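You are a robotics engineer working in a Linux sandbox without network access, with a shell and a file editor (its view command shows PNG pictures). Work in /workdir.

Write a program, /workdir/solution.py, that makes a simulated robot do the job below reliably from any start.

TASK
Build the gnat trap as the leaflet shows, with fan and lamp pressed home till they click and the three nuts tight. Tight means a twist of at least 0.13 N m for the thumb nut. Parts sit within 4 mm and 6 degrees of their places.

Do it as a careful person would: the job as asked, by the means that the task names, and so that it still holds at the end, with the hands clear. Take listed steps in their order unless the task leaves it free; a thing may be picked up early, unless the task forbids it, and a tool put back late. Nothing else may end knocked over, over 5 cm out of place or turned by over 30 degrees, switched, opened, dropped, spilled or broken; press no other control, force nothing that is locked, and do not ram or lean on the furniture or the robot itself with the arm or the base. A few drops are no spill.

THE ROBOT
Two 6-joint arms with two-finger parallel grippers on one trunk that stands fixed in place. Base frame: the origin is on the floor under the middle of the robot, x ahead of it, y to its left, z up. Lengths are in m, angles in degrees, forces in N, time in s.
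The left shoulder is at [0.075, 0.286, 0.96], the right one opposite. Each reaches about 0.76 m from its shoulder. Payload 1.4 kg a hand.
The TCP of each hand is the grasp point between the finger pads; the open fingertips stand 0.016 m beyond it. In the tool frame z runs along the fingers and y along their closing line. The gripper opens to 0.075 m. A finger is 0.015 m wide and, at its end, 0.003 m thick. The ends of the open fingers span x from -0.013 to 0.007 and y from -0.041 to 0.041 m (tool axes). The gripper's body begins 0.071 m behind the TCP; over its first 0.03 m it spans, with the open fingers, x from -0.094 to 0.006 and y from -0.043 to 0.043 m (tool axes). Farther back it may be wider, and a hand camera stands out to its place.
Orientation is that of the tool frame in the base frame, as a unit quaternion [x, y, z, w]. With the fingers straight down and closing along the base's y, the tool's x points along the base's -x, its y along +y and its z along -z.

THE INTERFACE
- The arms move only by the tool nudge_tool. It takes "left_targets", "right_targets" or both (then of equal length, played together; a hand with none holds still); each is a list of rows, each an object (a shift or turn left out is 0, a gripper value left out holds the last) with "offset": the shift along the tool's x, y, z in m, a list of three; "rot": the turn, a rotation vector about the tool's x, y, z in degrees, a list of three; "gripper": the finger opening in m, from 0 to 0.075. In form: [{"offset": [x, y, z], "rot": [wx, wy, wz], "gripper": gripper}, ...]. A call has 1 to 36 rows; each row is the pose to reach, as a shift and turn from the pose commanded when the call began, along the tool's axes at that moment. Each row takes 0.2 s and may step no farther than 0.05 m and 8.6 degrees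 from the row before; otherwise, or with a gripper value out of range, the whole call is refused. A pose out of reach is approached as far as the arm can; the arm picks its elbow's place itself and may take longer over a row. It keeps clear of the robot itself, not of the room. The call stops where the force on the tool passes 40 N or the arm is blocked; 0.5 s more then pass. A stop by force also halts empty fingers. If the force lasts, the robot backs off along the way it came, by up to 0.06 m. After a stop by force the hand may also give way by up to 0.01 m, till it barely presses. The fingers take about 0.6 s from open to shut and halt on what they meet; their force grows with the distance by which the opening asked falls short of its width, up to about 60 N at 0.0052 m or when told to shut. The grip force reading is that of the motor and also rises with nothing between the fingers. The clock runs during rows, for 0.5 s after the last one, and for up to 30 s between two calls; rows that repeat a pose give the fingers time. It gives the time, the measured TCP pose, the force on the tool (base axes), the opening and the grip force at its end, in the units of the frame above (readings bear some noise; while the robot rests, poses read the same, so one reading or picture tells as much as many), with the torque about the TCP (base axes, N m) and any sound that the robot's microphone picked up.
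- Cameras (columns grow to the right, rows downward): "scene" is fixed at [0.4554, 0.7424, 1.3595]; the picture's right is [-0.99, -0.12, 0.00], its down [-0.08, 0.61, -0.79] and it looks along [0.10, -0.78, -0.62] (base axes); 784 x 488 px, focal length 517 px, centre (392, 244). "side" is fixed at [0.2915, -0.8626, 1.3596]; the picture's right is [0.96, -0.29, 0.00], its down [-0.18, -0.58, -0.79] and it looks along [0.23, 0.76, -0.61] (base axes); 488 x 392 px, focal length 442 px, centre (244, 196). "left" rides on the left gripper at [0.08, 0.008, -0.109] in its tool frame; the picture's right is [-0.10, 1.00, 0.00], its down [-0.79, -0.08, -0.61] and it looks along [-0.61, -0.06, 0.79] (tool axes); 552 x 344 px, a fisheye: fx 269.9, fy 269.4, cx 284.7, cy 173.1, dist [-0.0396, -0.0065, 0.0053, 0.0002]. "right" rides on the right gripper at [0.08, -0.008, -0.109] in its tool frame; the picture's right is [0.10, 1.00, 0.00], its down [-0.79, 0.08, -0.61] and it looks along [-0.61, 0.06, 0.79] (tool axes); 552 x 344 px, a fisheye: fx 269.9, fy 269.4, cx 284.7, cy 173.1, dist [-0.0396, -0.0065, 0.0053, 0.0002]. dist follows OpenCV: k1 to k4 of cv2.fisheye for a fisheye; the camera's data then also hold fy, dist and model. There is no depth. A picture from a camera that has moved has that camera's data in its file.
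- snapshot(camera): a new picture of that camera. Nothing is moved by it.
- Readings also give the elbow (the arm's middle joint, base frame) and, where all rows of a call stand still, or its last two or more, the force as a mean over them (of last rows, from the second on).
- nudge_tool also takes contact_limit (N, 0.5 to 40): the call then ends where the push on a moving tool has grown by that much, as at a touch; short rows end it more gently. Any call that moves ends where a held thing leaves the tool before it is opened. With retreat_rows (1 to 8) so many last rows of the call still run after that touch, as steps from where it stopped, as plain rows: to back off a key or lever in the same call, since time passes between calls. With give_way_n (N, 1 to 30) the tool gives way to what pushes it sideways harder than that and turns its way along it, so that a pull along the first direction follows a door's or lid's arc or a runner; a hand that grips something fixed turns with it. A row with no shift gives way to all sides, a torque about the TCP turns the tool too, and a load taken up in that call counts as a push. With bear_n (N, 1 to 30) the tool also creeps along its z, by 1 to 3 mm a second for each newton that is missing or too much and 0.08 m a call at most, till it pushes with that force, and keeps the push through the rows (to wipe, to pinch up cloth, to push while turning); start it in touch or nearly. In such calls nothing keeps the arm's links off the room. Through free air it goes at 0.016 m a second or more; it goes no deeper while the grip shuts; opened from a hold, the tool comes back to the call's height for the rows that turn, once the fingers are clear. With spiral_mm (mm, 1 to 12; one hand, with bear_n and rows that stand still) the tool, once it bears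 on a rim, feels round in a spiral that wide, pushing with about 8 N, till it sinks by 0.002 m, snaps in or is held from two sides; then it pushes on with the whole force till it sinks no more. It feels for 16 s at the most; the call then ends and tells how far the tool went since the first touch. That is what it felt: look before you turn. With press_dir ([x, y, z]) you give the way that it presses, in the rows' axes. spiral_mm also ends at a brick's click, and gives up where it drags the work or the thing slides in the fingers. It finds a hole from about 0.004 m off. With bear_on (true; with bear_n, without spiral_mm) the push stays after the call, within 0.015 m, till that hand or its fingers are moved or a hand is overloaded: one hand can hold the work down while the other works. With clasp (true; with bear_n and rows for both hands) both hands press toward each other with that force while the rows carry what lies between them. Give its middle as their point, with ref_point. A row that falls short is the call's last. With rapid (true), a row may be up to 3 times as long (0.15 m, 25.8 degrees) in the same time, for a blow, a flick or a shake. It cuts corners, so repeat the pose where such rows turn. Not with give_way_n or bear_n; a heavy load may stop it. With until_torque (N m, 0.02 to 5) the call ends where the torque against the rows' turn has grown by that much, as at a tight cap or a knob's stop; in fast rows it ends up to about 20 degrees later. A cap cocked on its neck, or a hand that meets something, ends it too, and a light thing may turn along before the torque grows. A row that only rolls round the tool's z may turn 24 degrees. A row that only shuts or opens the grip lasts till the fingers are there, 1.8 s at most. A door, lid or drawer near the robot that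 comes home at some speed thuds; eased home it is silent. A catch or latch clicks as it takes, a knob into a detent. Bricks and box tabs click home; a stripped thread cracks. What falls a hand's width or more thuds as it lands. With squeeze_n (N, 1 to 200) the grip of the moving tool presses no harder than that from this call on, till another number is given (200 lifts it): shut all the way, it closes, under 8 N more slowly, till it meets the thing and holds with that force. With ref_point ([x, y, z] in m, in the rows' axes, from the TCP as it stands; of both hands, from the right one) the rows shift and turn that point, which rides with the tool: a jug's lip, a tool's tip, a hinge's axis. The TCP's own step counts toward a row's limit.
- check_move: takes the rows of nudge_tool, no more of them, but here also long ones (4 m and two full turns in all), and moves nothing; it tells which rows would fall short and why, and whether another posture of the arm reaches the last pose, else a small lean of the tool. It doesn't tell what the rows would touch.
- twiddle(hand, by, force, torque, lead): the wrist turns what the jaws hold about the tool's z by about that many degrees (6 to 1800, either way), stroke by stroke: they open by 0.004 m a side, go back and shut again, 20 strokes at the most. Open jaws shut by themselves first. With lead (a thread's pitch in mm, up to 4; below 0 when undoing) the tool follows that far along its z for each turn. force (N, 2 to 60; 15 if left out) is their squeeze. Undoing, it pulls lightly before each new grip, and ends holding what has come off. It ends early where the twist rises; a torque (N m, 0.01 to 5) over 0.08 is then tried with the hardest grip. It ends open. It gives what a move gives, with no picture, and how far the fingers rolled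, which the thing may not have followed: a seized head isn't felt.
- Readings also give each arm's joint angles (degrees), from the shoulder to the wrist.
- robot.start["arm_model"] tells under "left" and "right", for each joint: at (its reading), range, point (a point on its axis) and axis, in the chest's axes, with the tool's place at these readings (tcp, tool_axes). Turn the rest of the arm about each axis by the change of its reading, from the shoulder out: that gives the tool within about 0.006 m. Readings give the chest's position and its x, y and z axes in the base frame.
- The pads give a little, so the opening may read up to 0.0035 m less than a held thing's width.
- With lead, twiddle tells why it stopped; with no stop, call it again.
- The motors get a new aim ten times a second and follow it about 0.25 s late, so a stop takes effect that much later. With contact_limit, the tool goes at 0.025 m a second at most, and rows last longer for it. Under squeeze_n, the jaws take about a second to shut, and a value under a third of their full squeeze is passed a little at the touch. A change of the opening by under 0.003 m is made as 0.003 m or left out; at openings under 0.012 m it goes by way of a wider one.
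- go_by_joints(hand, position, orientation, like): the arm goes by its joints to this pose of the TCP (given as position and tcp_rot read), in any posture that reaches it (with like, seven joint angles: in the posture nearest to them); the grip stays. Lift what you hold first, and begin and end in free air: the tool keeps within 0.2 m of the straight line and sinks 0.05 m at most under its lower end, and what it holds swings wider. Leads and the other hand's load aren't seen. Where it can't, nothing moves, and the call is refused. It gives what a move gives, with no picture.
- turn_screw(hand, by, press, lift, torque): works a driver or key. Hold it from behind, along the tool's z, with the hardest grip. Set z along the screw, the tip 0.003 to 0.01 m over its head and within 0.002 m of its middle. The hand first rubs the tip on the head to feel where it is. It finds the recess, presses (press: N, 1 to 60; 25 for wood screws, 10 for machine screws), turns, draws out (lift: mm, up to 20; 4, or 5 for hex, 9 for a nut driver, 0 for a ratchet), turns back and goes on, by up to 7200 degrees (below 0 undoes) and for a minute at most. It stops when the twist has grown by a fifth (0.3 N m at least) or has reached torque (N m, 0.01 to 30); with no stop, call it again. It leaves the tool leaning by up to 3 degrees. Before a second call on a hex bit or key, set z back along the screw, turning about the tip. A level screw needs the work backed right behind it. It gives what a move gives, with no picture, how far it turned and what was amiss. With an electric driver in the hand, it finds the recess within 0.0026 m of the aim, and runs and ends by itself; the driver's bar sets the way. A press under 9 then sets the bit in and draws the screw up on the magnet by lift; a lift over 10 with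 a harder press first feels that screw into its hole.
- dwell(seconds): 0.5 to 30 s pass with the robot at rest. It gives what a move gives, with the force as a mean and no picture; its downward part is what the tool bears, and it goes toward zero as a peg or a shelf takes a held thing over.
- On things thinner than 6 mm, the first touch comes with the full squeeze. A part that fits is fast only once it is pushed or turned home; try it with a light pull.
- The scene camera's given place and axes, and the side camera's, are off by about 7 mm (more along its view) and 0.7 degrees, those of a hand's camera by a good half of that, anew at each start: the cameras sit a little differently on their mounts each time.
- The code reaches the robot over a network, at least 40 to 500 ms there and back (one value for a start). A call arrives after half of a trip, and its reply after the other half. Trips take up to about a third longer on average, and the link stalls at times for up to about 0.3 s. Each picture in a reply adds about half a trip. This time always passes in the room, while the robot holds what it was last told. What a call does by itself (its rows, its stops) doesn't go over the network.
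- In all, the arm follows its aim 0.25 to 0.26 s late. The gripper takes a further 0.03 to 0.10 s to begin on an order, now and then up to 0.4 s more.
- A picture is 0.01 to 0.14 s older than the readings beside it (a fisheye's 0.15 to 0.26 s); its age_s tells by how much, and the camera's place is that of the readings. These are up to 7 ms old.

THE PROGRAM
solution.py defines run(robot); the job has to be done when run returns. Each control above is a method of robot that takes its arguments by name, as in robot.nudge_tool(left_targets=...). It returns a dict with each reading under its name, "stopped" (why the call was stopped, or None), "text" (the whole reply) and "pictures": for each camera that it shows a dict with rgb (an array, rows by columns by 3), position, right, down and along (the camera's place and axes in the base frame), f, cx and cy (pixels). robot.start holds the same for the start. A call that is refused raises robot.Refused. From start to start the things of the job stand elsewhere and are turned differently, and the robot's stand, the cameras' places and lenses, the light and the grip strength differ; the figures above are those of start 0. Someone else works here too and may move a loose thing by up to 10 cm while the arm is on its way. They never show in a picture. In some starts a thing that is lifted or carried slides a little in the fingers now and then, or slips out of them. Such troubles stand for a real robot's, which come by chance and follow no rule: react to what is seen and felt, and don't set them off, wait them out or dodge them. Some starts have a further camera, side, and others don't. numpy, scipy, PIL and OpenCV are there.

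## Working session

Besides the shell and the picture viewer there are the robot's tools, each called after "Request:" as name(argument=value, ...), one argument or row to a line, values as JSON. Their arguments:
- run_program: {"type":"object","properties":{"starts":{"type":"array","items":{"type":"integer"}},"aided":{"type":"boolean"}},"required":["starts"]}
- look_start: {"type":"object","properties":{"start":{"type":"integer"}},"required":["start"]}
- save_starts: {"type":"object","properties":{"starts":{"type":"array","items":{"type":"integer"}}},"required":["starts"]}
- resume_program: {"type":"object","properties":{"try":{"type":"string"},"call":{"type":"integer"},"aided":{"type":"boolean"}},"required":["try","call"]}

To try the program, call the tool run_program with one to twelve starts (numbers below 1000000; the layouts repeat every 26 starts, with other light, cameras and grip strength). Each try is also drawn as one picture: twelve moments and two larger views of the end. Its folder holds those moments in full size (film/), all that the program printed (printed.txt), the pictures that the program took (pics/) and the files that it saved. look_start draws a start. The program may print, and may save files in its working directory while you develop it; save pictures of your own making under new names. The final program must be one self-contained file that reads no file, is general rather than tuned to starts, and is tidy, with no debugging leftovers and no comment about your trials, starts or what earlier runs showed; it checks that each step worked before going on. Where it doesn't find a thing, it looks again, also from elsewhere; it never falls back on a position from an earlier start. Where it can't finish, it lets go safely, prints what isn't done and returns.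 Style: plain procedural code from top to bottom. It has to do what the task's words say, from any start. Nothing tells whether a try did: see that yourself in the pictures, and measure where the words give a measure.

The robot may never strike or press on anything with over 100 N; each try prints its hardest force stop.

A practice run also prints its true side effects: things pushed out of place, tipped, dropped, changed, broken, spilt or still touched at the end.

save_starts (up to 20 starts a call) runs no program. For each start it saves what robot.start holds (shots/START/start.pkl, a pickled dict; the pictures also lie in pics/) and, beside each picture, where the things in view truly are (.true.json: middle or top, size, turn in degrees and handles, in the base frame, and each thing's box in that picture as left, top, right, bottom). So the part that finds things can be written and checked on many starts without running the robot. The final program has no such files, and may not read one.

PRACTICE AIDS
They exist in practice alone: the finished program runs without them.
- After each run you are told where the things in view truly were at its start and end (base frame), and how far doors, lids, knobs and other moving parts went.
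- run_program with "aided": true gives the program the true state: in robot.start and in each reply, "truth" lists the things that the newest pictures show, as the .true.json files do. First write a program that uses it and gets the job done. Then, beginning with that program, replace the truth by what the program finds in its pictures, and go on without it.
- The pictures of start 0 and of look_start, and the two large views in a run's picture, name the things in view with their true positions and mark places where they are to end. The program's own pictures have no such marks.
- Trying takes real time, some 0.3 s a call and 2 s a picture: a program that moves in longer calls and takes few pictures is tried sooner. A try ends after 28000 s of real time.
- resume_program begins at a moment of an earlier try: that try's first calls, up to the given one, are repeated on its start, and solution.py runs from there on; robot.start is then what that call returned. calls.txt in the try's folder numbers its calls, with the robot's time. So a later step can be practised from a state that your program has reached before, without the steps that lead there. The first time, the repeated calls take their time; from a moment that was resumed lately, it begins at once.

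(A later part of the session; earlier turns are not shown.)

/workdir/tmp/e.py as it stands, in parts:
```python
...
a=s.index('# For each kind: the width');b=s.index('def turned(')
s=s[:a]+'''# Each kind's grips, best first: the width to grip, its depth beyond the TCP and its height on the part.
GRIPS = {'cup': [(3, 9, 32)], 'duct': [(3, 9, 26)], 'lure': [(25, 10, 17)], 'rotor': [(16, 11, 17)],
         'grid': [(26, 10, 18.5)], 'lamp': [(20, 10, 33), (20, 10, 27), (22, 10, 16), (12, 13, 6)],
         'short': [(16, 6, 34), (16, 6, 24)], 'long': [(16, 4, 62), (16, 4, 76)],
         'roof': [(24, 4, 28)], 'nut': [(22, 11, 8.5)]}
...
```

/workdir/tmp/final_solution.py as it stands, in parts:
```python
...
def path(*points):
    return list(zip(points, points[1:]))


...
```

View /workdir/tmp/a.png

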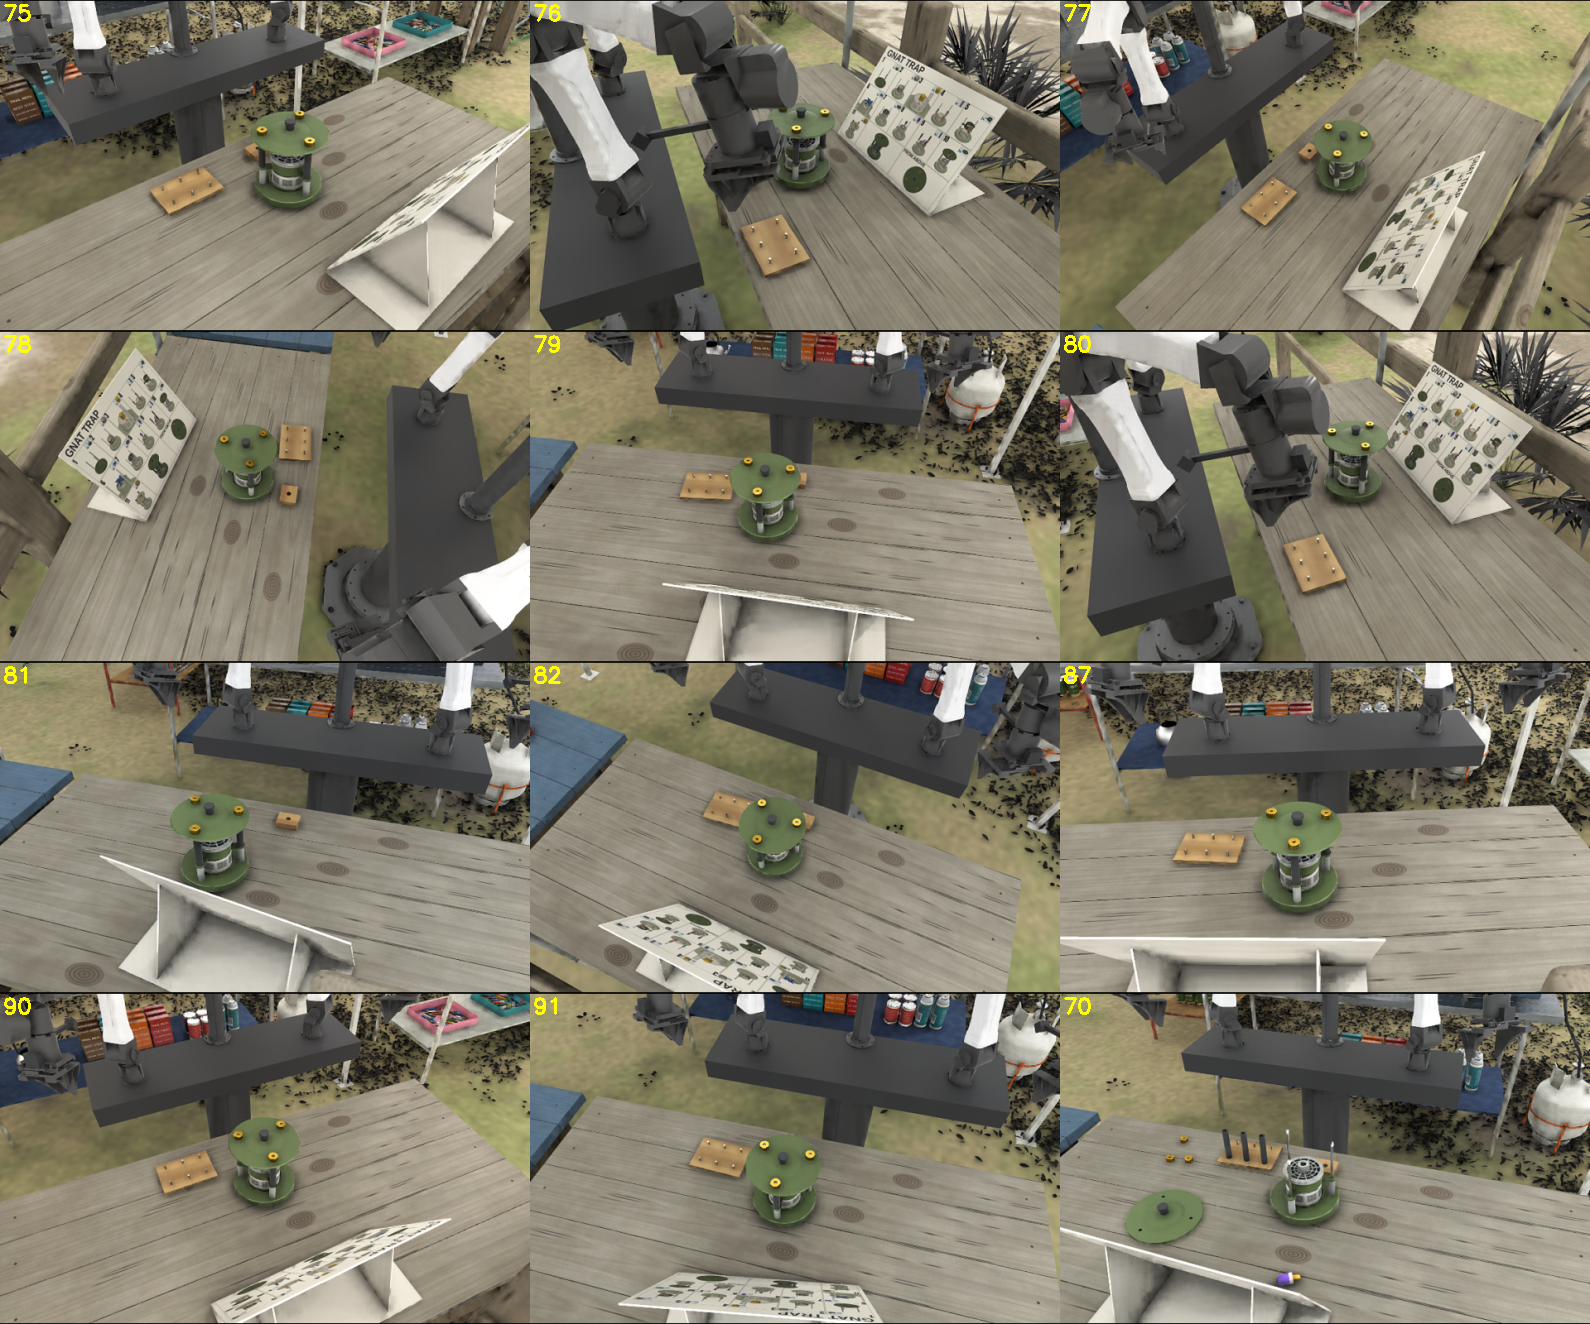

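```bash
cd /workdir; cmp solution.py old1/solution_048.py && echo same; wc solution.py; ls runs | tail -15; cat tmp/sheet.py; for s in 75 77 79 91; do echo == $s; ls runs/048_start$s runs/048_start$s/film; ls runs/048_start$s/pics | grep -c png; done
```

```text
same
 1988 12683 96273 solution.py
048_start81
048_start82
048_start87
048_start90
048_start91
m10_
m14_
m17_
m18_
m19_
m24_
m36_
m37_
m7_
m9_
import sys,glob,cv2,numpy as np,os
run,a,b=sys.argv[1],int(sys.argv[2]),int(sys.argv[3]);cols=int(sys.argv[4]) if len(sys.argv)>4 else 4;step=int(sys.argv[5]) if len(sys.argv)>5 else 1
T={int(l.split()[0]):l.split()[1] for l in open(f'/workdir/runs/{run}/calls.txt') if l.split()[0].isdigit()}
fs=sorted((int(os.path.basename(f).split('_')[0]),f) for f in glob.glob(f'/workdir/runs/{run}/pics/*.png'))
fs=[(n,f) for n,f in fs if a<=n<=b][::step]
w=1600//cols;h=w*344//552;ims=[]
for n,f in fs:
    im=cv2.resize(cv2.imread(f),(w,h),interpolation=cv2.INTER_AREA);t=f'{os.path.basename(f)[:-4]} {T.get(n,"")}'
    cv2.putText(im,t,(3,14),0,.5,(0,0,0),3);cv2.putText(im,t,(3,14),0,.5,(0,255,255),1);ims.append(im)
ims+=[np.zeros((h,w,3),np.uint8)]*(-len(ims)%cols)
cv2.imwrite('/workdir/tmp/a.png',np.vstack([np.hstack(ims[i:i+cols]) for i in range(0,len(ims),cols)]));print(len(fs))
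== 75
runs/048_start75:
calls.txt
film
film.png
pics
printed.txt
solution.py

runs/048_start75/film:
00_0s.png
01_45s.png
02_133s.png
03_191s.png
04_345s.png
05_492s.png
06_824s.png
07_1138s.png
08_1405s.png
09_1645s.png
10_2026s.png
11_2365s.png
314
== 77
runs/048_start77:
calls.txt
film
film.png
pics
printed.txt
solution.py

runs/048_start77/film:
00_0s.png
01_57s.png
02_134s.png
03_224s.png
04_395s.png
05_618s.png
06_860s.png
07_1192s.png
08_1467s.png
09_1807s.png
10_2110s.png
11_2480s.png
338
== 79
runs/048_start79:
calls.txt
film
film.png
pics
printed.txt
solution.py

runs/048_start79/film:
00_0s.png
01_58s.png
02_133s.png
03_215s.png
04_336s.png
05_579s.png
06_813s.png
07_1186s.png
08_1389s.png
09_1713s.png
10_2005s.png
11_2361s.png
317
== 91
runs/048_start91:
calls.txt
film
film.png
pics
printed.txt
solution.py

runs/048_start91/film:
00_0s.png
01_56s.png
02_132s.png
03_229s.png
04_428s.png
05_589s.png
06_926s.png
07_1213s.png
08_1494s.png
09_1841s.png
10_2154s.png
11_2598s.png
388
```

```bash
cd /workdir; for s in 75 77 79 91 76; do echo == $s; cat runs/048_start$s/printed.txt | head -60; done
```

```text
== 75
Trouble with the cup: the fingers missed the cup.
Nut 1 is tight: it took a twist of 0.55 N m.
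Nut 2 is tight: it took a twist of 0.58 N m.
Nut 3 is tight: it took a twist of 0.55 N m.
The gnat trap is built.
== 77
Trouble with the grid: the fingers missed the grid.
Nut 1 is tight: it took a twist of 0.29 N m.
Nut 2 is tight: it took a twist of 0.32 N m.
Nut 3 is tight: it took a twist of 0.68 N m.
The gnat trap is built.
== 79
Nut 1 is tight: it took a twist of 0.27 N m.
Nut 2 is tight: it took a twist of 0.74 N m.
Nut 3 is tight: it took a twist of 0.33 N m.
The gnat trap is built.
== 91
Trouble with the duct: a part slipped out of the fingers.
Nut 1 is tight: it took a twist of 0.33 N m.
Nut 2 is tight: it took a twist of 0.38 N m.
Nut 3 is tight: it took a twist of 0.44 N m.
The gnat trap is built.
== 76
Trouble with the lure: the lure is not where it was.
Nut 1 is tight: it took a twist of 0.26 N m.
Nut 2 is tight: it took a twist of 0.50 N m.
Nut 3 is tight: it took a twist of 0.48 N m.
The gnat trap is built.
```

```bash
cd /workdir; cmp solution.py old1/solution_048.py && echo same; grep -n "^def " solution.py | head -120; sed -n '/^def run(/,$p' solution.py
```

```text
same
24:def shift(*offset):
30:def spin(axis, angle):
39:def screw(step):
46:def unscrew(pose):
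50:def apply(pose, points):
54:def unit(vectors):
58:def bearing(vector):
62:def pointing(heading, pitch, roll=0):
67:def between(start, end, step=20, turn=5):
85:def chain(hand, q, stretch=(0, 0, 0)):
96:def joints_for(hand, pose):
114:def slack(q):
132:def true_hand(hand, q, errors):
146:def true_camera(hand, q, errors):
150:def sensitivity(place, hand, q, errors):
157:def project(lens, points):
165:def rays(lens, pixels):
173:def features(view, pixels):
186:def table_grid(step, height=0):
191:def feature_matches(views):
213:def mismatch(eye_a, ray_a, eye_b, ray_b):
224:def calibrate(views):
273:def steps(low, high, step):
277:def circle(radius, step):
283:def lattice(xs, ys, zs):
287:def shape(tubes=(), boxes=(), hulls=(), lines=(), fold=0):
312:def path(*points):
362:def hand_bodies(pose, gap):
368:def distance(solid, points):
378:def blocked(solid, points, eye, margin):
397:def hidden(bodies, points, eye, margin):
404:def outline(solid, eye):
429:def sample(image, pixels, method=cv2.INTER_LINEAR, outside=0):
437:def prepare(view, margin):
448:def contrast(view, pixels, normals):
455:def in_picture(view, points):
461:def visible_edges(view, solid, pose, others):
480:def sharpness(solid, pose, views, others):
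486:def fit(solid, pose, spread, views, others):
554:def tones(view):
559:def table_tone(views):
567:def paint(view, table):
577:def colour_votes(views):
591:def lies(pose):
595:def postures(kind, may_lie):
606:def tumbles(kind):
615:def colour_matches(kind, poses, votes, taken):
642:def resting_spread(pose, slide, turn, rock=1):
649:def settle(kind, pose, views, others, tumbled=False):
664:def overlap(kind, pose, other, place):
674:def search(kinds, views, known, hints):
723:def strays(kind, votes, views, others):
739:def leaflet_pose(points):
766:def adjoint(pose):
773:def place_of(name):
781:def solid_of(name):
785:def family(name):
790:def whole(name):
800:def gap_of(hand):
804:def drift(name, place=true_hand):
815:def note_joints(hand, q):
827:def put(name, pose, on, spread):
839:def looseness(name, slide, turn):
847:def loosen(name, slide, turn):
852:def correct(rows, matrix, vector):
864:def in_front(view, name):
874:def measure(view, name):
896:def recall(state):
902:def measure_held(views, name):
926:def joints_to(hand, pose):
937:def arm_balls(hand, q):
945:def load_of(hand):
949:def skin_of(solid, pose):
953:def arm_cloud(hand, pose):
960:def obstacles(without=()):
966:def room(hand, pose, gap, cloud, load=()):
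988:def way_out(hand, pose, gap, cloud, load=(), least=-2):
1010:def route(hand, start, goal, gap, cloud, load=()):
1029:def viewpoint(hand, target, gap, cloud, across=None):
1057:def need(condition, trouble):
1064:def reading(hand):
1070:def play(hand, script, touch=False, **options):
1103:def eased(hand, stops, speed=40):
1116:def smooth_shares(count):
1120:def command(hand, pose, force=0, way=-UP):
1131:def slide(hand, *poses, step=8, touch=False):
1139:def fingers(hand, gap, **options):
1143:def all_around(hand, *poses):
1149:def back_out(hand):
1158:def travel(hand, goal):
1172:def park(*hands):
1178:def picture(hand, margin=2):
1187:def look(eyes, *names):
1206:def survey_views():
1225:def survey(*hints):
1267:def grips(kind, lying):
1281:def gaps(kind, grip):
1287:def taking_gap(hand, kind, pose, grip, cloud):
1297:def turned(kind, pose):
1306:def cheapest(hand, kind, pose, grip, judge):
1324:def tightness(least):
1328:def ways_to_take(kind, pose, cloud):
1341:def seat_options(hand, kind, target, grip, cloud, margin=0.8):
1361:def lift_off(kind):
1366:def can_pick(hand, kind, pose, grip, cloud):
1373:def good_ways(name, cloud):
1380:def can_seat(hand, kind, pose, entry, fall, grip, cloud, least=1):
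1386:def plan(kind, ways, target, cloud):
1400:def aim_for(hand, name, target):
1409:def free_places(name, count, fall):
1423:def swing_for(foot, cloud):
1451:def middle(name):
1455:def loose(kind):
1459:def neighbours(point, reach):
1466:def holds(hand, width):
1470:def held_gaps(name):
1474:def pick(hand, name, start, grip):
1501:def carry(hand, name, target):
1511:def put_down(hand, name, target):
1522:def watch(hand, point, first_view, *poses):
def run(robot):
    ROBOT['robot'] = robot
    NOW.update(robot.start)
    for hand in SIDE:
        AIM[hand], JOINTS[hand] = reading(hand), joints_for(hand, reading(hand))
    done, troubles, in_sight = 0, 0, False
    while done < len(STEPS) and troubles < 6:
        _, action, *details = STEPS[done]
        try:
            if not in_sight:
                if THINGS:
                    clear_hands()
                seats = [(details[0], place_of(details[1]) @ details[2])] if action is mount and THINGS else []
                if not survey(*seats):
                    survey(*seats)
                in_sight = True
            action(*details)
            done, troubles = done + 1, 0
        except (RuntimeError, robot.Refused) as trouble:
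            print(f'Trouble with {STEPS[done][0]}: {trouble}.')
            troubles, in_sight = troubles + 1, False
    if done < len(STEPS):
        try:
            clear_hands()
        except (RuntimeError, robot.Refused):
            for hand in SIDE:
                fingers(hand, 75)
        print('Not done:', ', '.join(step[0] for step in STEPS[done:]))
    else:
        print('The gnat trap is built.')
```

```bash
cd /workdir; python3 tmp/sheet.py 048_start75 120 215 6 3
```

```text
11
```

View /workdir/tmp/a.png

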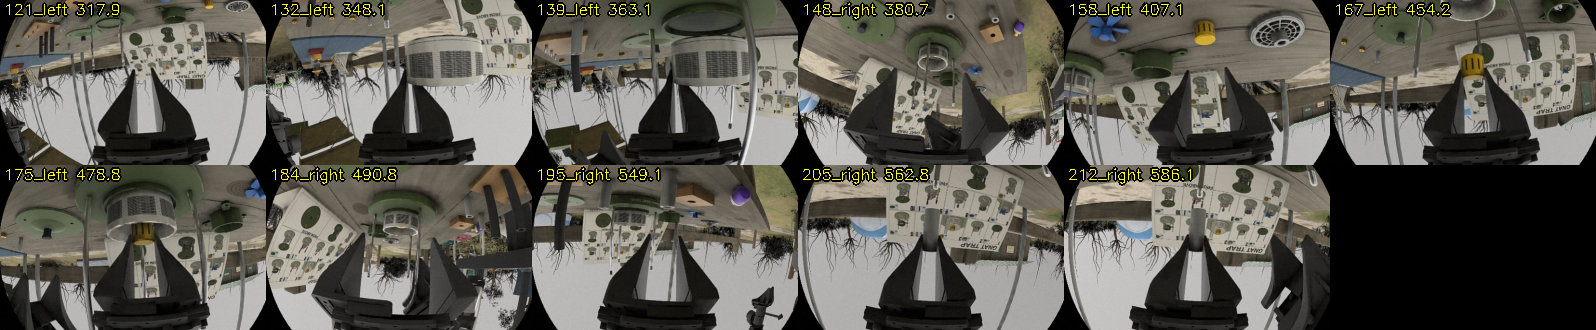

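```bash
cd /workdir; sed -n '1522,1760p' solution.py; for s in 75 77 79 91; do echo == $s; ls runs/048_start$s/pics/*.png | sed 's/.*\///' | sort -n | awk -F_ '$1>=150 && $1<=290' | tr '\n' ' '; echo; done
```

```text
def watch(hand, point, first_view, *poses):
    """Sets the other hand's camera to see a point from the side of a first view, clear of these
    poses of the hand. Gives the hands that look on."""
    other = OTHER[hand]
    sight = unit((point - (first_view @ CAMERA[hand])[:3, 3]) * [1, 1, 0])
    post = viewpoint(other, point, 75, all_around(other, *poses), sight)
    if post is None:
        park(other)
        return [hand]
    fingers(other, 75)
    travel(other, post)
    return [other, hand]


def insert(hand, name, onto, seat, entry, greatest):
    """Lines a held part up over its seat with both cameras, lowers it and lets it go. Where it meets
    the rim, it is lifted and tried again: a little to the side, or watched from elsewhere."""
    def tool(height, turn=0):
        return aside @ place_of(onto) @ shift(0, 0, height) @ seat @ spin(Z, turn) @ inv(THINGS[name]['pose'])

    def off(height):
        return unscrew(inv(tool(height) @ THINGS[name]['pose']) @ place_of(name))

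    def has_room():
        """Whether the part lies in the fingers as planned, or the way down is clear all the same."""
        cloud = all_around(hand)
        return norm(unscrew(inv(held) @ THINGS[name]['pose'])) < 6 or all(
            room(hand, tool(height), gap, cloud) > -1 for height in steps(fall, entry + 4, 12) for gap in held_gaps(name))

    def watch_from_side(first_view):
        return watch(hand, apply(place_of(onto) @ seat, [0, 0, entry]), first_view,
                     tool(entry), *[tool(fall, turn) for turn in turns])

    def see():
        need(holds(hand, held_gaps(name)[0]), 'a part slipped out of the fingers')
        need(look(eyes, 'base', onto, name)['base'], 'the base is not where it was')

    def sinks(height):
        slide(hand, tool(height or -2.5), step=3 if height > entry - 20 else 6, touch=True)
        above, push = off(height)[Z], NOW[hand + '_wrist_force'][Z]
        return above + push < 8.7 if height > entry - 20 else 0.4 * above + push < 12

    kind, eyes = THINGS[name]['kind'], []
    turns = range(0, -61, -5) if kind == 'nut' else [0]
    for attempt in range(16):
        aside = shift(spin(Z, 69 * attempt)[:3, X] * (attempt % 2) * 0.55 * math.sqrt(max(0, attempt - 1)))
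        loosen('base', 1, 0.5)
        if not (eyes and has_room()):
            park(OTHER[hand])
            end, fall = carry(hand, name, (place_of(onto) @ seat, entry, greatest))
            seat, held = inv(place_of(onto)) @ end, THINGS[name]['pose']
            eyes = watch_from_side(tool(entry))
            need(look(eyes[:1], 'base', onto)['base'] is not False, 'the base is not where it was')
            way = need(way_out(hand, tool(entry + 4), gap_of(hand), obstacles(), load_of(hand)), 'no way to the seat')
            travel(hand, between(way[0], way[:2][-1], 14)[0])
        elif attempt % 4 == 2:
            see()
            eyes = watch_from_side(place_of(eyes[0]))
        for _ in range(5):
            see()
            if not has_room():
                break
            miss = off(entry)
            slide(hand, tool(entry))
            if norm(miss[:2]) < 2 and abs(miss[Z]) < 3.5 and norm(miss[3:]) < 4:
                break
        if has_room():
            heights = [entry - depth for depth in (12, 25, 60, 100) if entry - depth > fall + 3] + [fall]
            poses = [tool(0, turn) for turn in turns]
            if all(map(sinks, heights)) and (kind != 'nut' or takes_thread(eyes, name, poses)):
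                break
            slide(hand, tool(entry + 1), step=5)
    else:
        need(False, f'the {kind} does not go in')
    if kind in ('rotor', 'lamp'):
        push_till_click(hand, tool(0))
    let_go(eyes, name, onto, seat)


def let_go(eyes, name, onto, seat):
    """Opens the fingers on a seated part and sees where it stays; from above, if need be."""
    hand, verdicts = THINGS[name]['on'], []
    fingers(hand, held_gaps(name)[1])
    put(name, seat, onto, np.diag([1.5, 1.5, 2, 2, 2, 1]) ** 2)
    loosen('base', *(2.5, 3) if THINGS[name]['kind'] == 'nut' else (1, 0.5))
    try:
        back_out(hand)
        verdicts.append(look(eyes, 'base', name)[name])
        for eye in eyes:
            post = None if any(verdicts) else viewpoint(eye, middle(name), gap_of(eye), all_around(eye))
            if post is not None:
                travel(eye, post)
                verdicts.append(look([eye], 'base', name)[name])
    finally:
        put(name, place_of(name), None, SEATED)
    park(*eyes[::-1])
    need(any(verdicts) or False not in verdicts, 'the part does not show at its seat')


def push_till_click(hand, pose):
    """Pushes down at a pose, harder and harder, till something clicks, the wrist would give way or
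    the force nears the robot's stop."""
    for force in (8, 14, 20, 26, *range(31, 60, 4)):
        goal = command(hand, pose, force)
        if CLICKS or norm(unscrew(inv(command(hand, pose)) @ goal)[3:]) > 26:
            break
        played = play(hand, between(AIM[hand], goal, 3, 1) + [goal] * 2, touch=True)
        if not played or norm(NOW[hand + '_wrist_force']) > 33:
            break
    goal = command(hand, pose)
    play(hand, between(AIM[hand], goal, 6, 2) + [goal], touch=True)


def leaves_rod(eyes, name):
    """Whether a lifted nut is seen to have left its rod; one that is fast tips the base over its far rim."""
    before, slot = copy.deepcopy((BELIEF, THINGS)), THINGS['base']['slot']
    hinge = spin(Z, bearing((inv(place_of('base')) @ place_of(name))[:3, 3])) @ shift(-82, 0, 0)
    tip = adjoint(hinge)[:, 4] * 2.5
    BELIEF['spread'][slot, slot] += np.outer(tip, tip)
    loosen('base', 2, 2)
    shown = look(eyes, 'base', name)['base']
    lifted = (inv(place_of('base')) @ place_of(name))[Z, 3] - NUT_START
    recall(before)
    return bool(shown) and lifted > 5


def takes_thread(eyes, name, poses):
    """Turns a held nut onto its rod through these poses, as far as the arm has room, and tries it
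    with a light pull. Gives whether it is felt or seen to be fast."""
    def free(pose):
        return room(hand, pose, NUT_GAP, cloud) > 2 and way_out(hand, pose, NUT_GAP, cloud, (), 1)

    hand, cloud = eyes[-1], all_around(eyes[-1])
    poses = poses[:1] + list(itertools.takewhile(free, poses[1:]))
    play(hand, [command(hand, shift(0, 0, -2.5) @ pose, 3) for pose in poses + poses[-1:]], touch=True)
    raised = shift(0, 0, 10) @ poses[-1]
    slide(hand, raised, step=4, touch=True)
    below, pull = (raised - place_of(hand))[Z, 3], -NOW[hand + '_wrist_force'][Z]
    fast = abs(below + pull) > 5.5 or not leaves_rod(eyes, name)
    if fast:
        slide(hand, poses[-1], step=4, touch=True)
    return fast


def set_fingertips(name, point, gap=0, move=np.zeros(3)):
    """Sets shut fingertips on a point of a thing, or open ones round it, with room for a move from there.
    Gives the hands that look on, the touching one last, and its pose; or None."""
    def tool(height, share=0):
        return shift(apply(place_of(name), point) + height * UP + share * move) @ lean

    cloud, beside, choices = obstacles(), obstacles([name]), []
    tips, start = (shift(-1, 0, -10), 28) if gap else (shift(-5.5, 0, -16), 8)
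    # Far out, the hand is rolled onto its side, so that its camera clears the table.
    leans = [(pitch, 0) for pitch in range(0, 61, 5)] + list(itertools.product((52, 57, 62, 67), (-78, 78)))
    for hand, (pitch, roll), heading in itertools.product(SIDE, leans, range(-120, 121, 8)):
        lean = pointing(heading, pitch) @ spin(Z, roll) @ tips
        q = joints_to(hand, tool(0))
        if slack(q) > 3 and slack(joints_to(hand, tool(start + 12))) > 3:
            choices.append((pitch / 20 + abs(q[4] - 90) / 15 + abs(q[5]) / 60 + max(0, 10 - slack(q)) / 3, hand, lean))
    for _, hand, lean in sorted(choices, key=lambda choice: choice[0]):
        if (min(room(hand, tool(6), gap, cloud), *[room(hand, tool(2, share), gap, beside) for share in (0.5, 1)]) > 3
                and way_out(hand, tool(start), gap, cloud, (), 1)):
            break
    else:
        return None
    fingers(hand, gap, squeeze_n=30)
    eyes = watch(hand, apply(place_of(name), point), tool(0), tool(0), tool(40), tool(40, 1))
    travel(hand, tool(start))
    bottom = 'base' if THINGS[name]['on'] else name
    loosen(bottom, 1, 0.5)
    need(look(eyes, bottom, name)[bottom] is not False, 'a part is not where it was')
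    slide(hand, tool(5))
    slide(hand, tool(0 if gap else -2), step=2, touch=True)
    return eyes, tool(0)


def press_home(name, height, gap):
    """Presses a seated part till it clicks, unless it did so while it was held: on its top, or
    where that is round, with a grip from above."""
    if not CLICKS:
        eyes, pose = need(set_fingertips(name, height * UP, gap), f'no hand can press on the {name}')
        fingers(eyes[-1], 0, squeeze_n=45)
        push_till_click(eyes[-1], pose)
        fingers(eyes[-1], gap)
        slide(eyes[-1], shift(0, 0, 10 + gap / 2) @ pose, touch=True)
        loosen('base', 1, 0.5)
        look(eyes[:1], 'base', name)
        park(*eyes[::-1])
    need(bool(CLICKS), f'the {name} did not click')


def drag(name):
    """Draws a part 50 mm into the open, with fingertips pressed on its top; one that could roll, along
    its axis. Gives whether it could."""
    def merit(way):
        clear = [cdist((skin[::4] + length * way)[:, :2], cloud[:, :2]).min() for length in (0, 10, 25, 50)]
        astray = norm((centre + 50 * way)[:2] - [450, np.clip(centre[Y], -300, 300)])
        return 10 * min(0, min(clear) - min(clear[0], 4)) + min(clear[-1], 25) - 0.4 * astray

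    skin, centre, cloud = apply(place_of(name), solid_of(name)['skin']), middle(name), obstacles([name])
    ways = sorted(circle(2, 1), key=merit)[:-8:-1]
    if lies(place_of(name)):
        ways = [max((unit(place_of(name)[:3, Z] * [sign, sign, 0]) for sign in (1, -1)), key=merit)]
    for way, lead in itertools.product(ways, (0, 1)):
        spot = centre + lead * way * (((skin - centre) @ way).max() - 6)
        top = np.argmax(skin[:, Z] - 1.5 * norm((skin - spot)[:, :2], axis=1))
        touch = set_fingertips(name, solid_of(name)['skin'][top], 0, 50 * way)
        if touch:
            break
    else:
        return False
    eyes, pose = touch
    lengths = [0, 0, *50 * smooth_shares(16), 50]
    play(eyes[-1], [command(eyes[-1], shift(length * way) @ pose, 5) for length in lengths], touch=True)
    slide(eyes[-1], shift(50 * way + 12 * UP) @ pose, step=3, touch=True)
    THINGS[name]['pose'] = shift(50 * way) @ place_of(name)
    loosen(name, 6, 7)
    back_out(eyes[-1])
    look(eyes[::-1], name)
    park(*eyes[::-1])
    return True


def bring_nearer(names, target):
    """Puts one of these parts down where, and as, a hand can take it to the target; failing that,
    drags one. Gives whether it could."""
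    for name in names:
        kind, cloud, relays = THINGS[name]['kind'], obstacles([name]), []
        ways = list(good_ways(name, cloud))
        for place in free_places(name, 60, 0):
            first = len(relays) < 3 and plan(kind, ways, place, cloud)
            second = first and plan(kind, ways_to_take(kind, place[0], cloud), target, cloud)
            if second:
                relays.append((first[0] + second[0], first[1:], place))
        if relays:
            _, (hand, start, grip), place = min(relays, key=lambda relay: relay[0])
            pick(hand, name, start, grip)
            put_down(hand, name, place)
            return True
== 75
155_left.png 158_left.png 160_left.png 164_left.png 167_left.png 171_right.png 174_right.png 175_left.png 177_right.png 178_left.png 184_right.png 185_left.png 193_right.png 195_right.png 197_right.png 201_right.png 205_right.png 208_left.png 211_left.png 212_right.png 214_left.png 215_right.png 225_left.png 226_right.png 232_right.png 234_right.png 236_right.png 240_right.png 243_right.png 247_left.png 249_left.png 250_right.png 252_left.png 253_right.png 255_left.png 256_right.png 258_left.png 259_right.png 269_left.png 270_right.png 276_right.png 278_right.png 280_right.png 284_right.png 287_right.png 
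== 77
151_left.png 154_left.png 155_right.png 158_left.png 159_right.png 169_left.png 170_right.png 177_right.png 179_right.png 181_right.png 185_right.png 189_right.png 192_left.png 194_left.png 195_right.png 200_right.png 203_left.png 206_left.png 207_right.png 209_left.png 210_right.png 212_left.png 213_right.png 223_left.png 224_right.png 231_right.png 233_right.png 235_right.png 239_right.png 242_right.png 246_left.png 250_left.png 251_right.png 253_left.png 254_right.png 258_left.png 259_right.png 261_left.png 262_right.png 264_left.png 265_right.png 270_left.png 271_right.png 274_left.png 275_right.png 279_left.png 280_right.png 290_left.png 
== 79
150_left.png 154_left.png 157_left.png 161_right.png 164_right.png 165_left.png 167_right.png 168_left.png 178_right.png 179_left.png 187_right.png 189_right.png 191_right.png 195_right.png 199_right.png 202_left.png 205_left.png 206_right.png 208_left.png 209_right.png 219_left.png 220_right.png 227_left.png 229_left.png 231_left.png 235_left.png 239_left.png 242_right.png 245_right.png 246_left.png 248_right.png 249_left.png 251_right.png 252_left.png 256_right.png 257_left.png 267_right.png 268_left.png 274_left.png 276_left.png 278_left.png 282_left.png 285_left.png 288_right.png 
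== 91
150_left.png 154_left.png 155_right.png 157_left.png 158_right.png 168_left.png 169_right.png 175_left.png 177_left.png 179_left.png 184_left.png 187_left.png 190_right.png 194_right.png 195_left.png 197_right.png 198_left.png 200_right.png 201_left.png 205_left.png 209_right.png 212_right.png 213_left.png 215_right.png 216_left.png 218_right.png 219_left.png 221_right.png 222_left.png 224_right.png 225_left.png 230_right.png 231_left.png 234_right.png 235_left.png 239_right.png 240_left.png 244_right.png 245_left.png 250_right.png 251_left.png 253_right.png 254_left.png 258_right.png 259_left.png 262_right.png 263_left.png 268_right.png 269_left.png 273_right.png 274_left.png 278_right.png 279_left.png 283_right.png 284_left.png 288_right.png 289_left.png 
```

```bash
cd /workdir; python3 tmp/sheet.py 048_start75 174 194 3 1
```

```text
7
```

View /workdir/tmp/a.png

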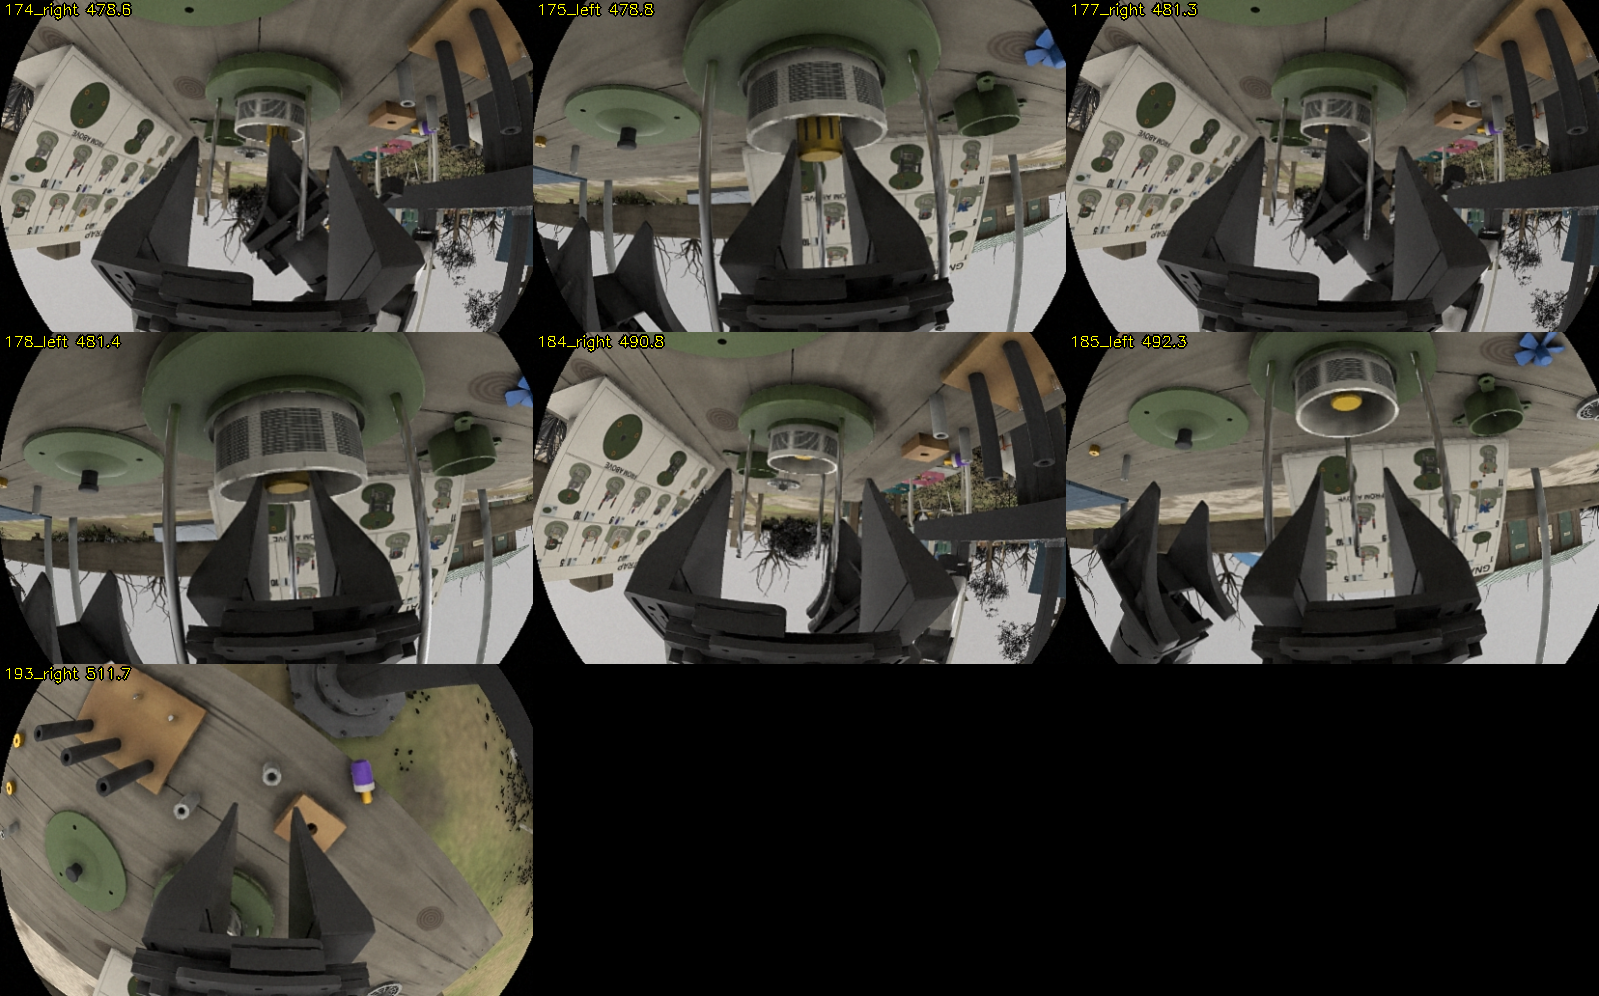

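```bash
cd /workdir; python3 - <<'E'
import cv2,numpy as np,glob
sel={77:['158_left','159_right','169_left','170_right'],79:['167_right','168_left','178_right','179_left'],91:['157_left','158_right','168_left','169_right']}
rows=[]
for s,l in sel.items():
    r=[]
    for n in l:
        f=glob.glob(f'runs/048_start{s}/pics/*{n}.png')[0]
        im=cv2.resize(cv2.imread(f),(440,274),interpolation=cv2.INTER_AREA);t=f'{s}: {n}'
        cv2.putText(im,t,(3,14),0,.5,(0,0,0),3);cv2.putText(im,t,(3,14),0,.5,(0,255,255),1);r.append(im)
    rows.append(np.hstack(r))
cv2.imwrite('tmp/a.png',np.vstack(rows))
E
```

```text
(no output)
```

View /workdir/tmp/a.png

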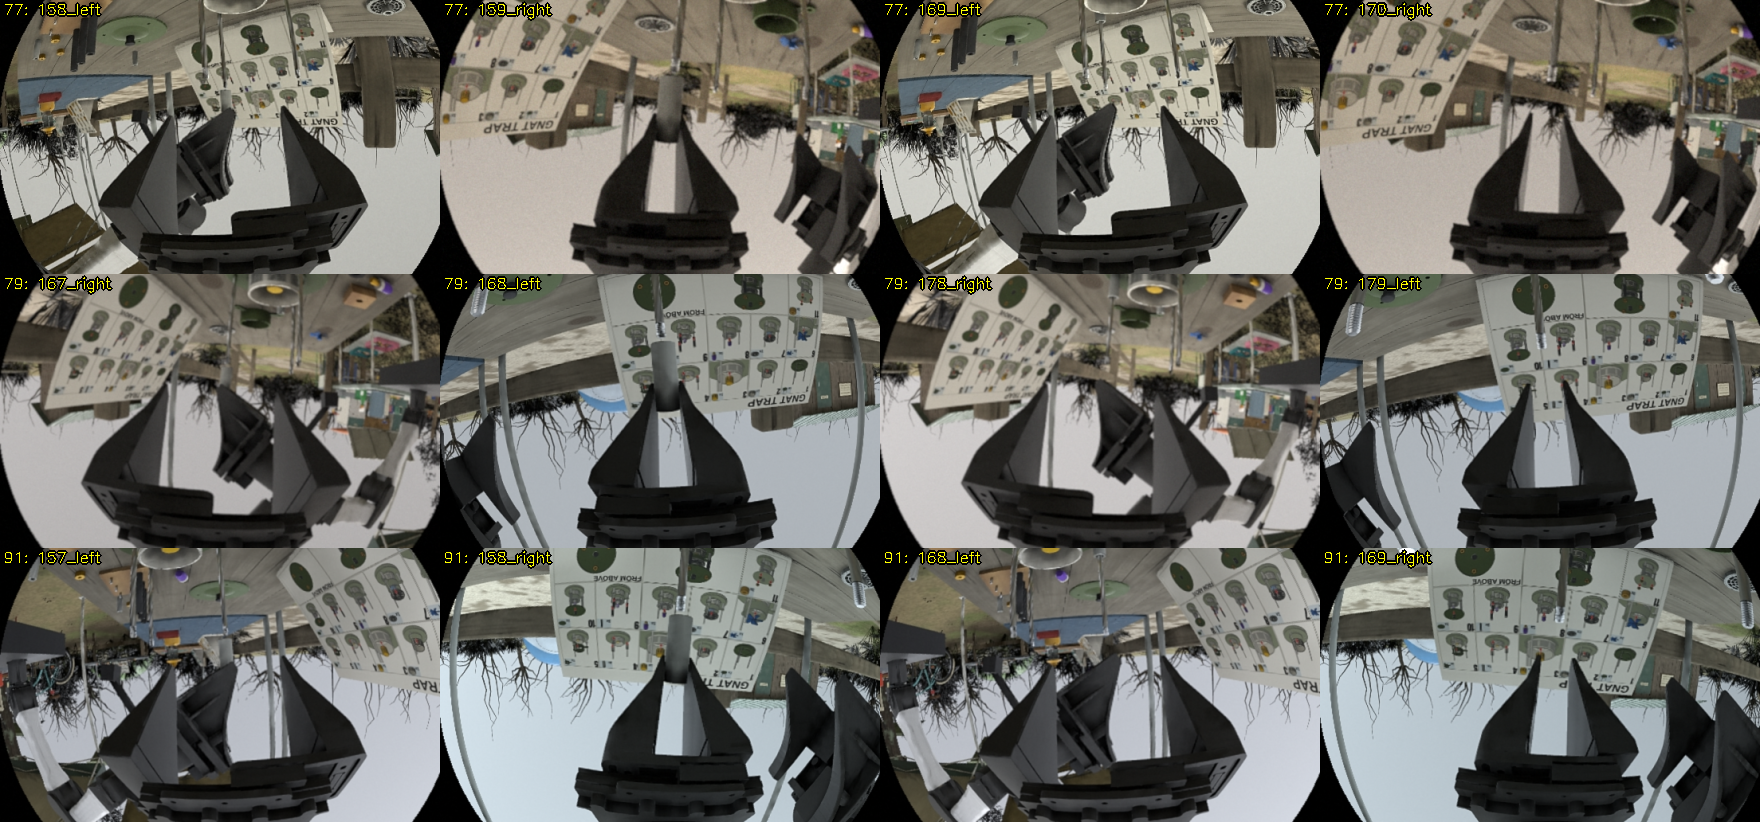

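```bash
cd /workdir; python3 - <<'E'
import cv2,numpy as np,glob,os
rows=[]
for s in (77,79,91):
    fs=sorted((int(os.path.basename(f).split('_')[0]),f) for f in glob.glob(f'runs/048_start{s}/pics/*.png'))
    fs=[f for n,f in fs if 118<=n<=146]
    print(s,[os.path.basename(f) for f in fs])
    ims=[]
    for f in fs[:10]:
        im=cv2.resize(cv2.imread(f),(352,220),interpolation=cv2.INTER_AREA);t=f'{s}: {os.path.basename(f)[:-4]}'
        cv2.putText(im,t,(3,14),0,.5,(0,0,0),3);cv2.putText(im,t,(3,14),0,.5,(0,255,255),1);ims.append(im)
    ims+=[np.zeros((220,352,3),np.uint8)]*(-len(ims)%5)
    rows+=[np.hstack(ims[i:i+5]) for i in range(0,len(ims),5)]
cv2.imwrite('tmp/a.png',np.vstack(rows))
E
```

```text
77 ['118_right.png', '120_left.png', '122_right.png', '127_left.png', '128_right.png', '135_right.png', '137_right.png', '140_right.png', '144_right.png']
79 ['120_left.png', '123_right.png', '128_right.png', '129_left.png', '131_right.png', '132_left.png', '138_right.png', '139_left.png', '145_left.png']
91 ['118_left.png', '119_right.png', '121_left.png', '122_right.png', '128_left.png', '129_right.png', '135_right.png', '137_right.png', '139_right.png', '143_right.png']
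```

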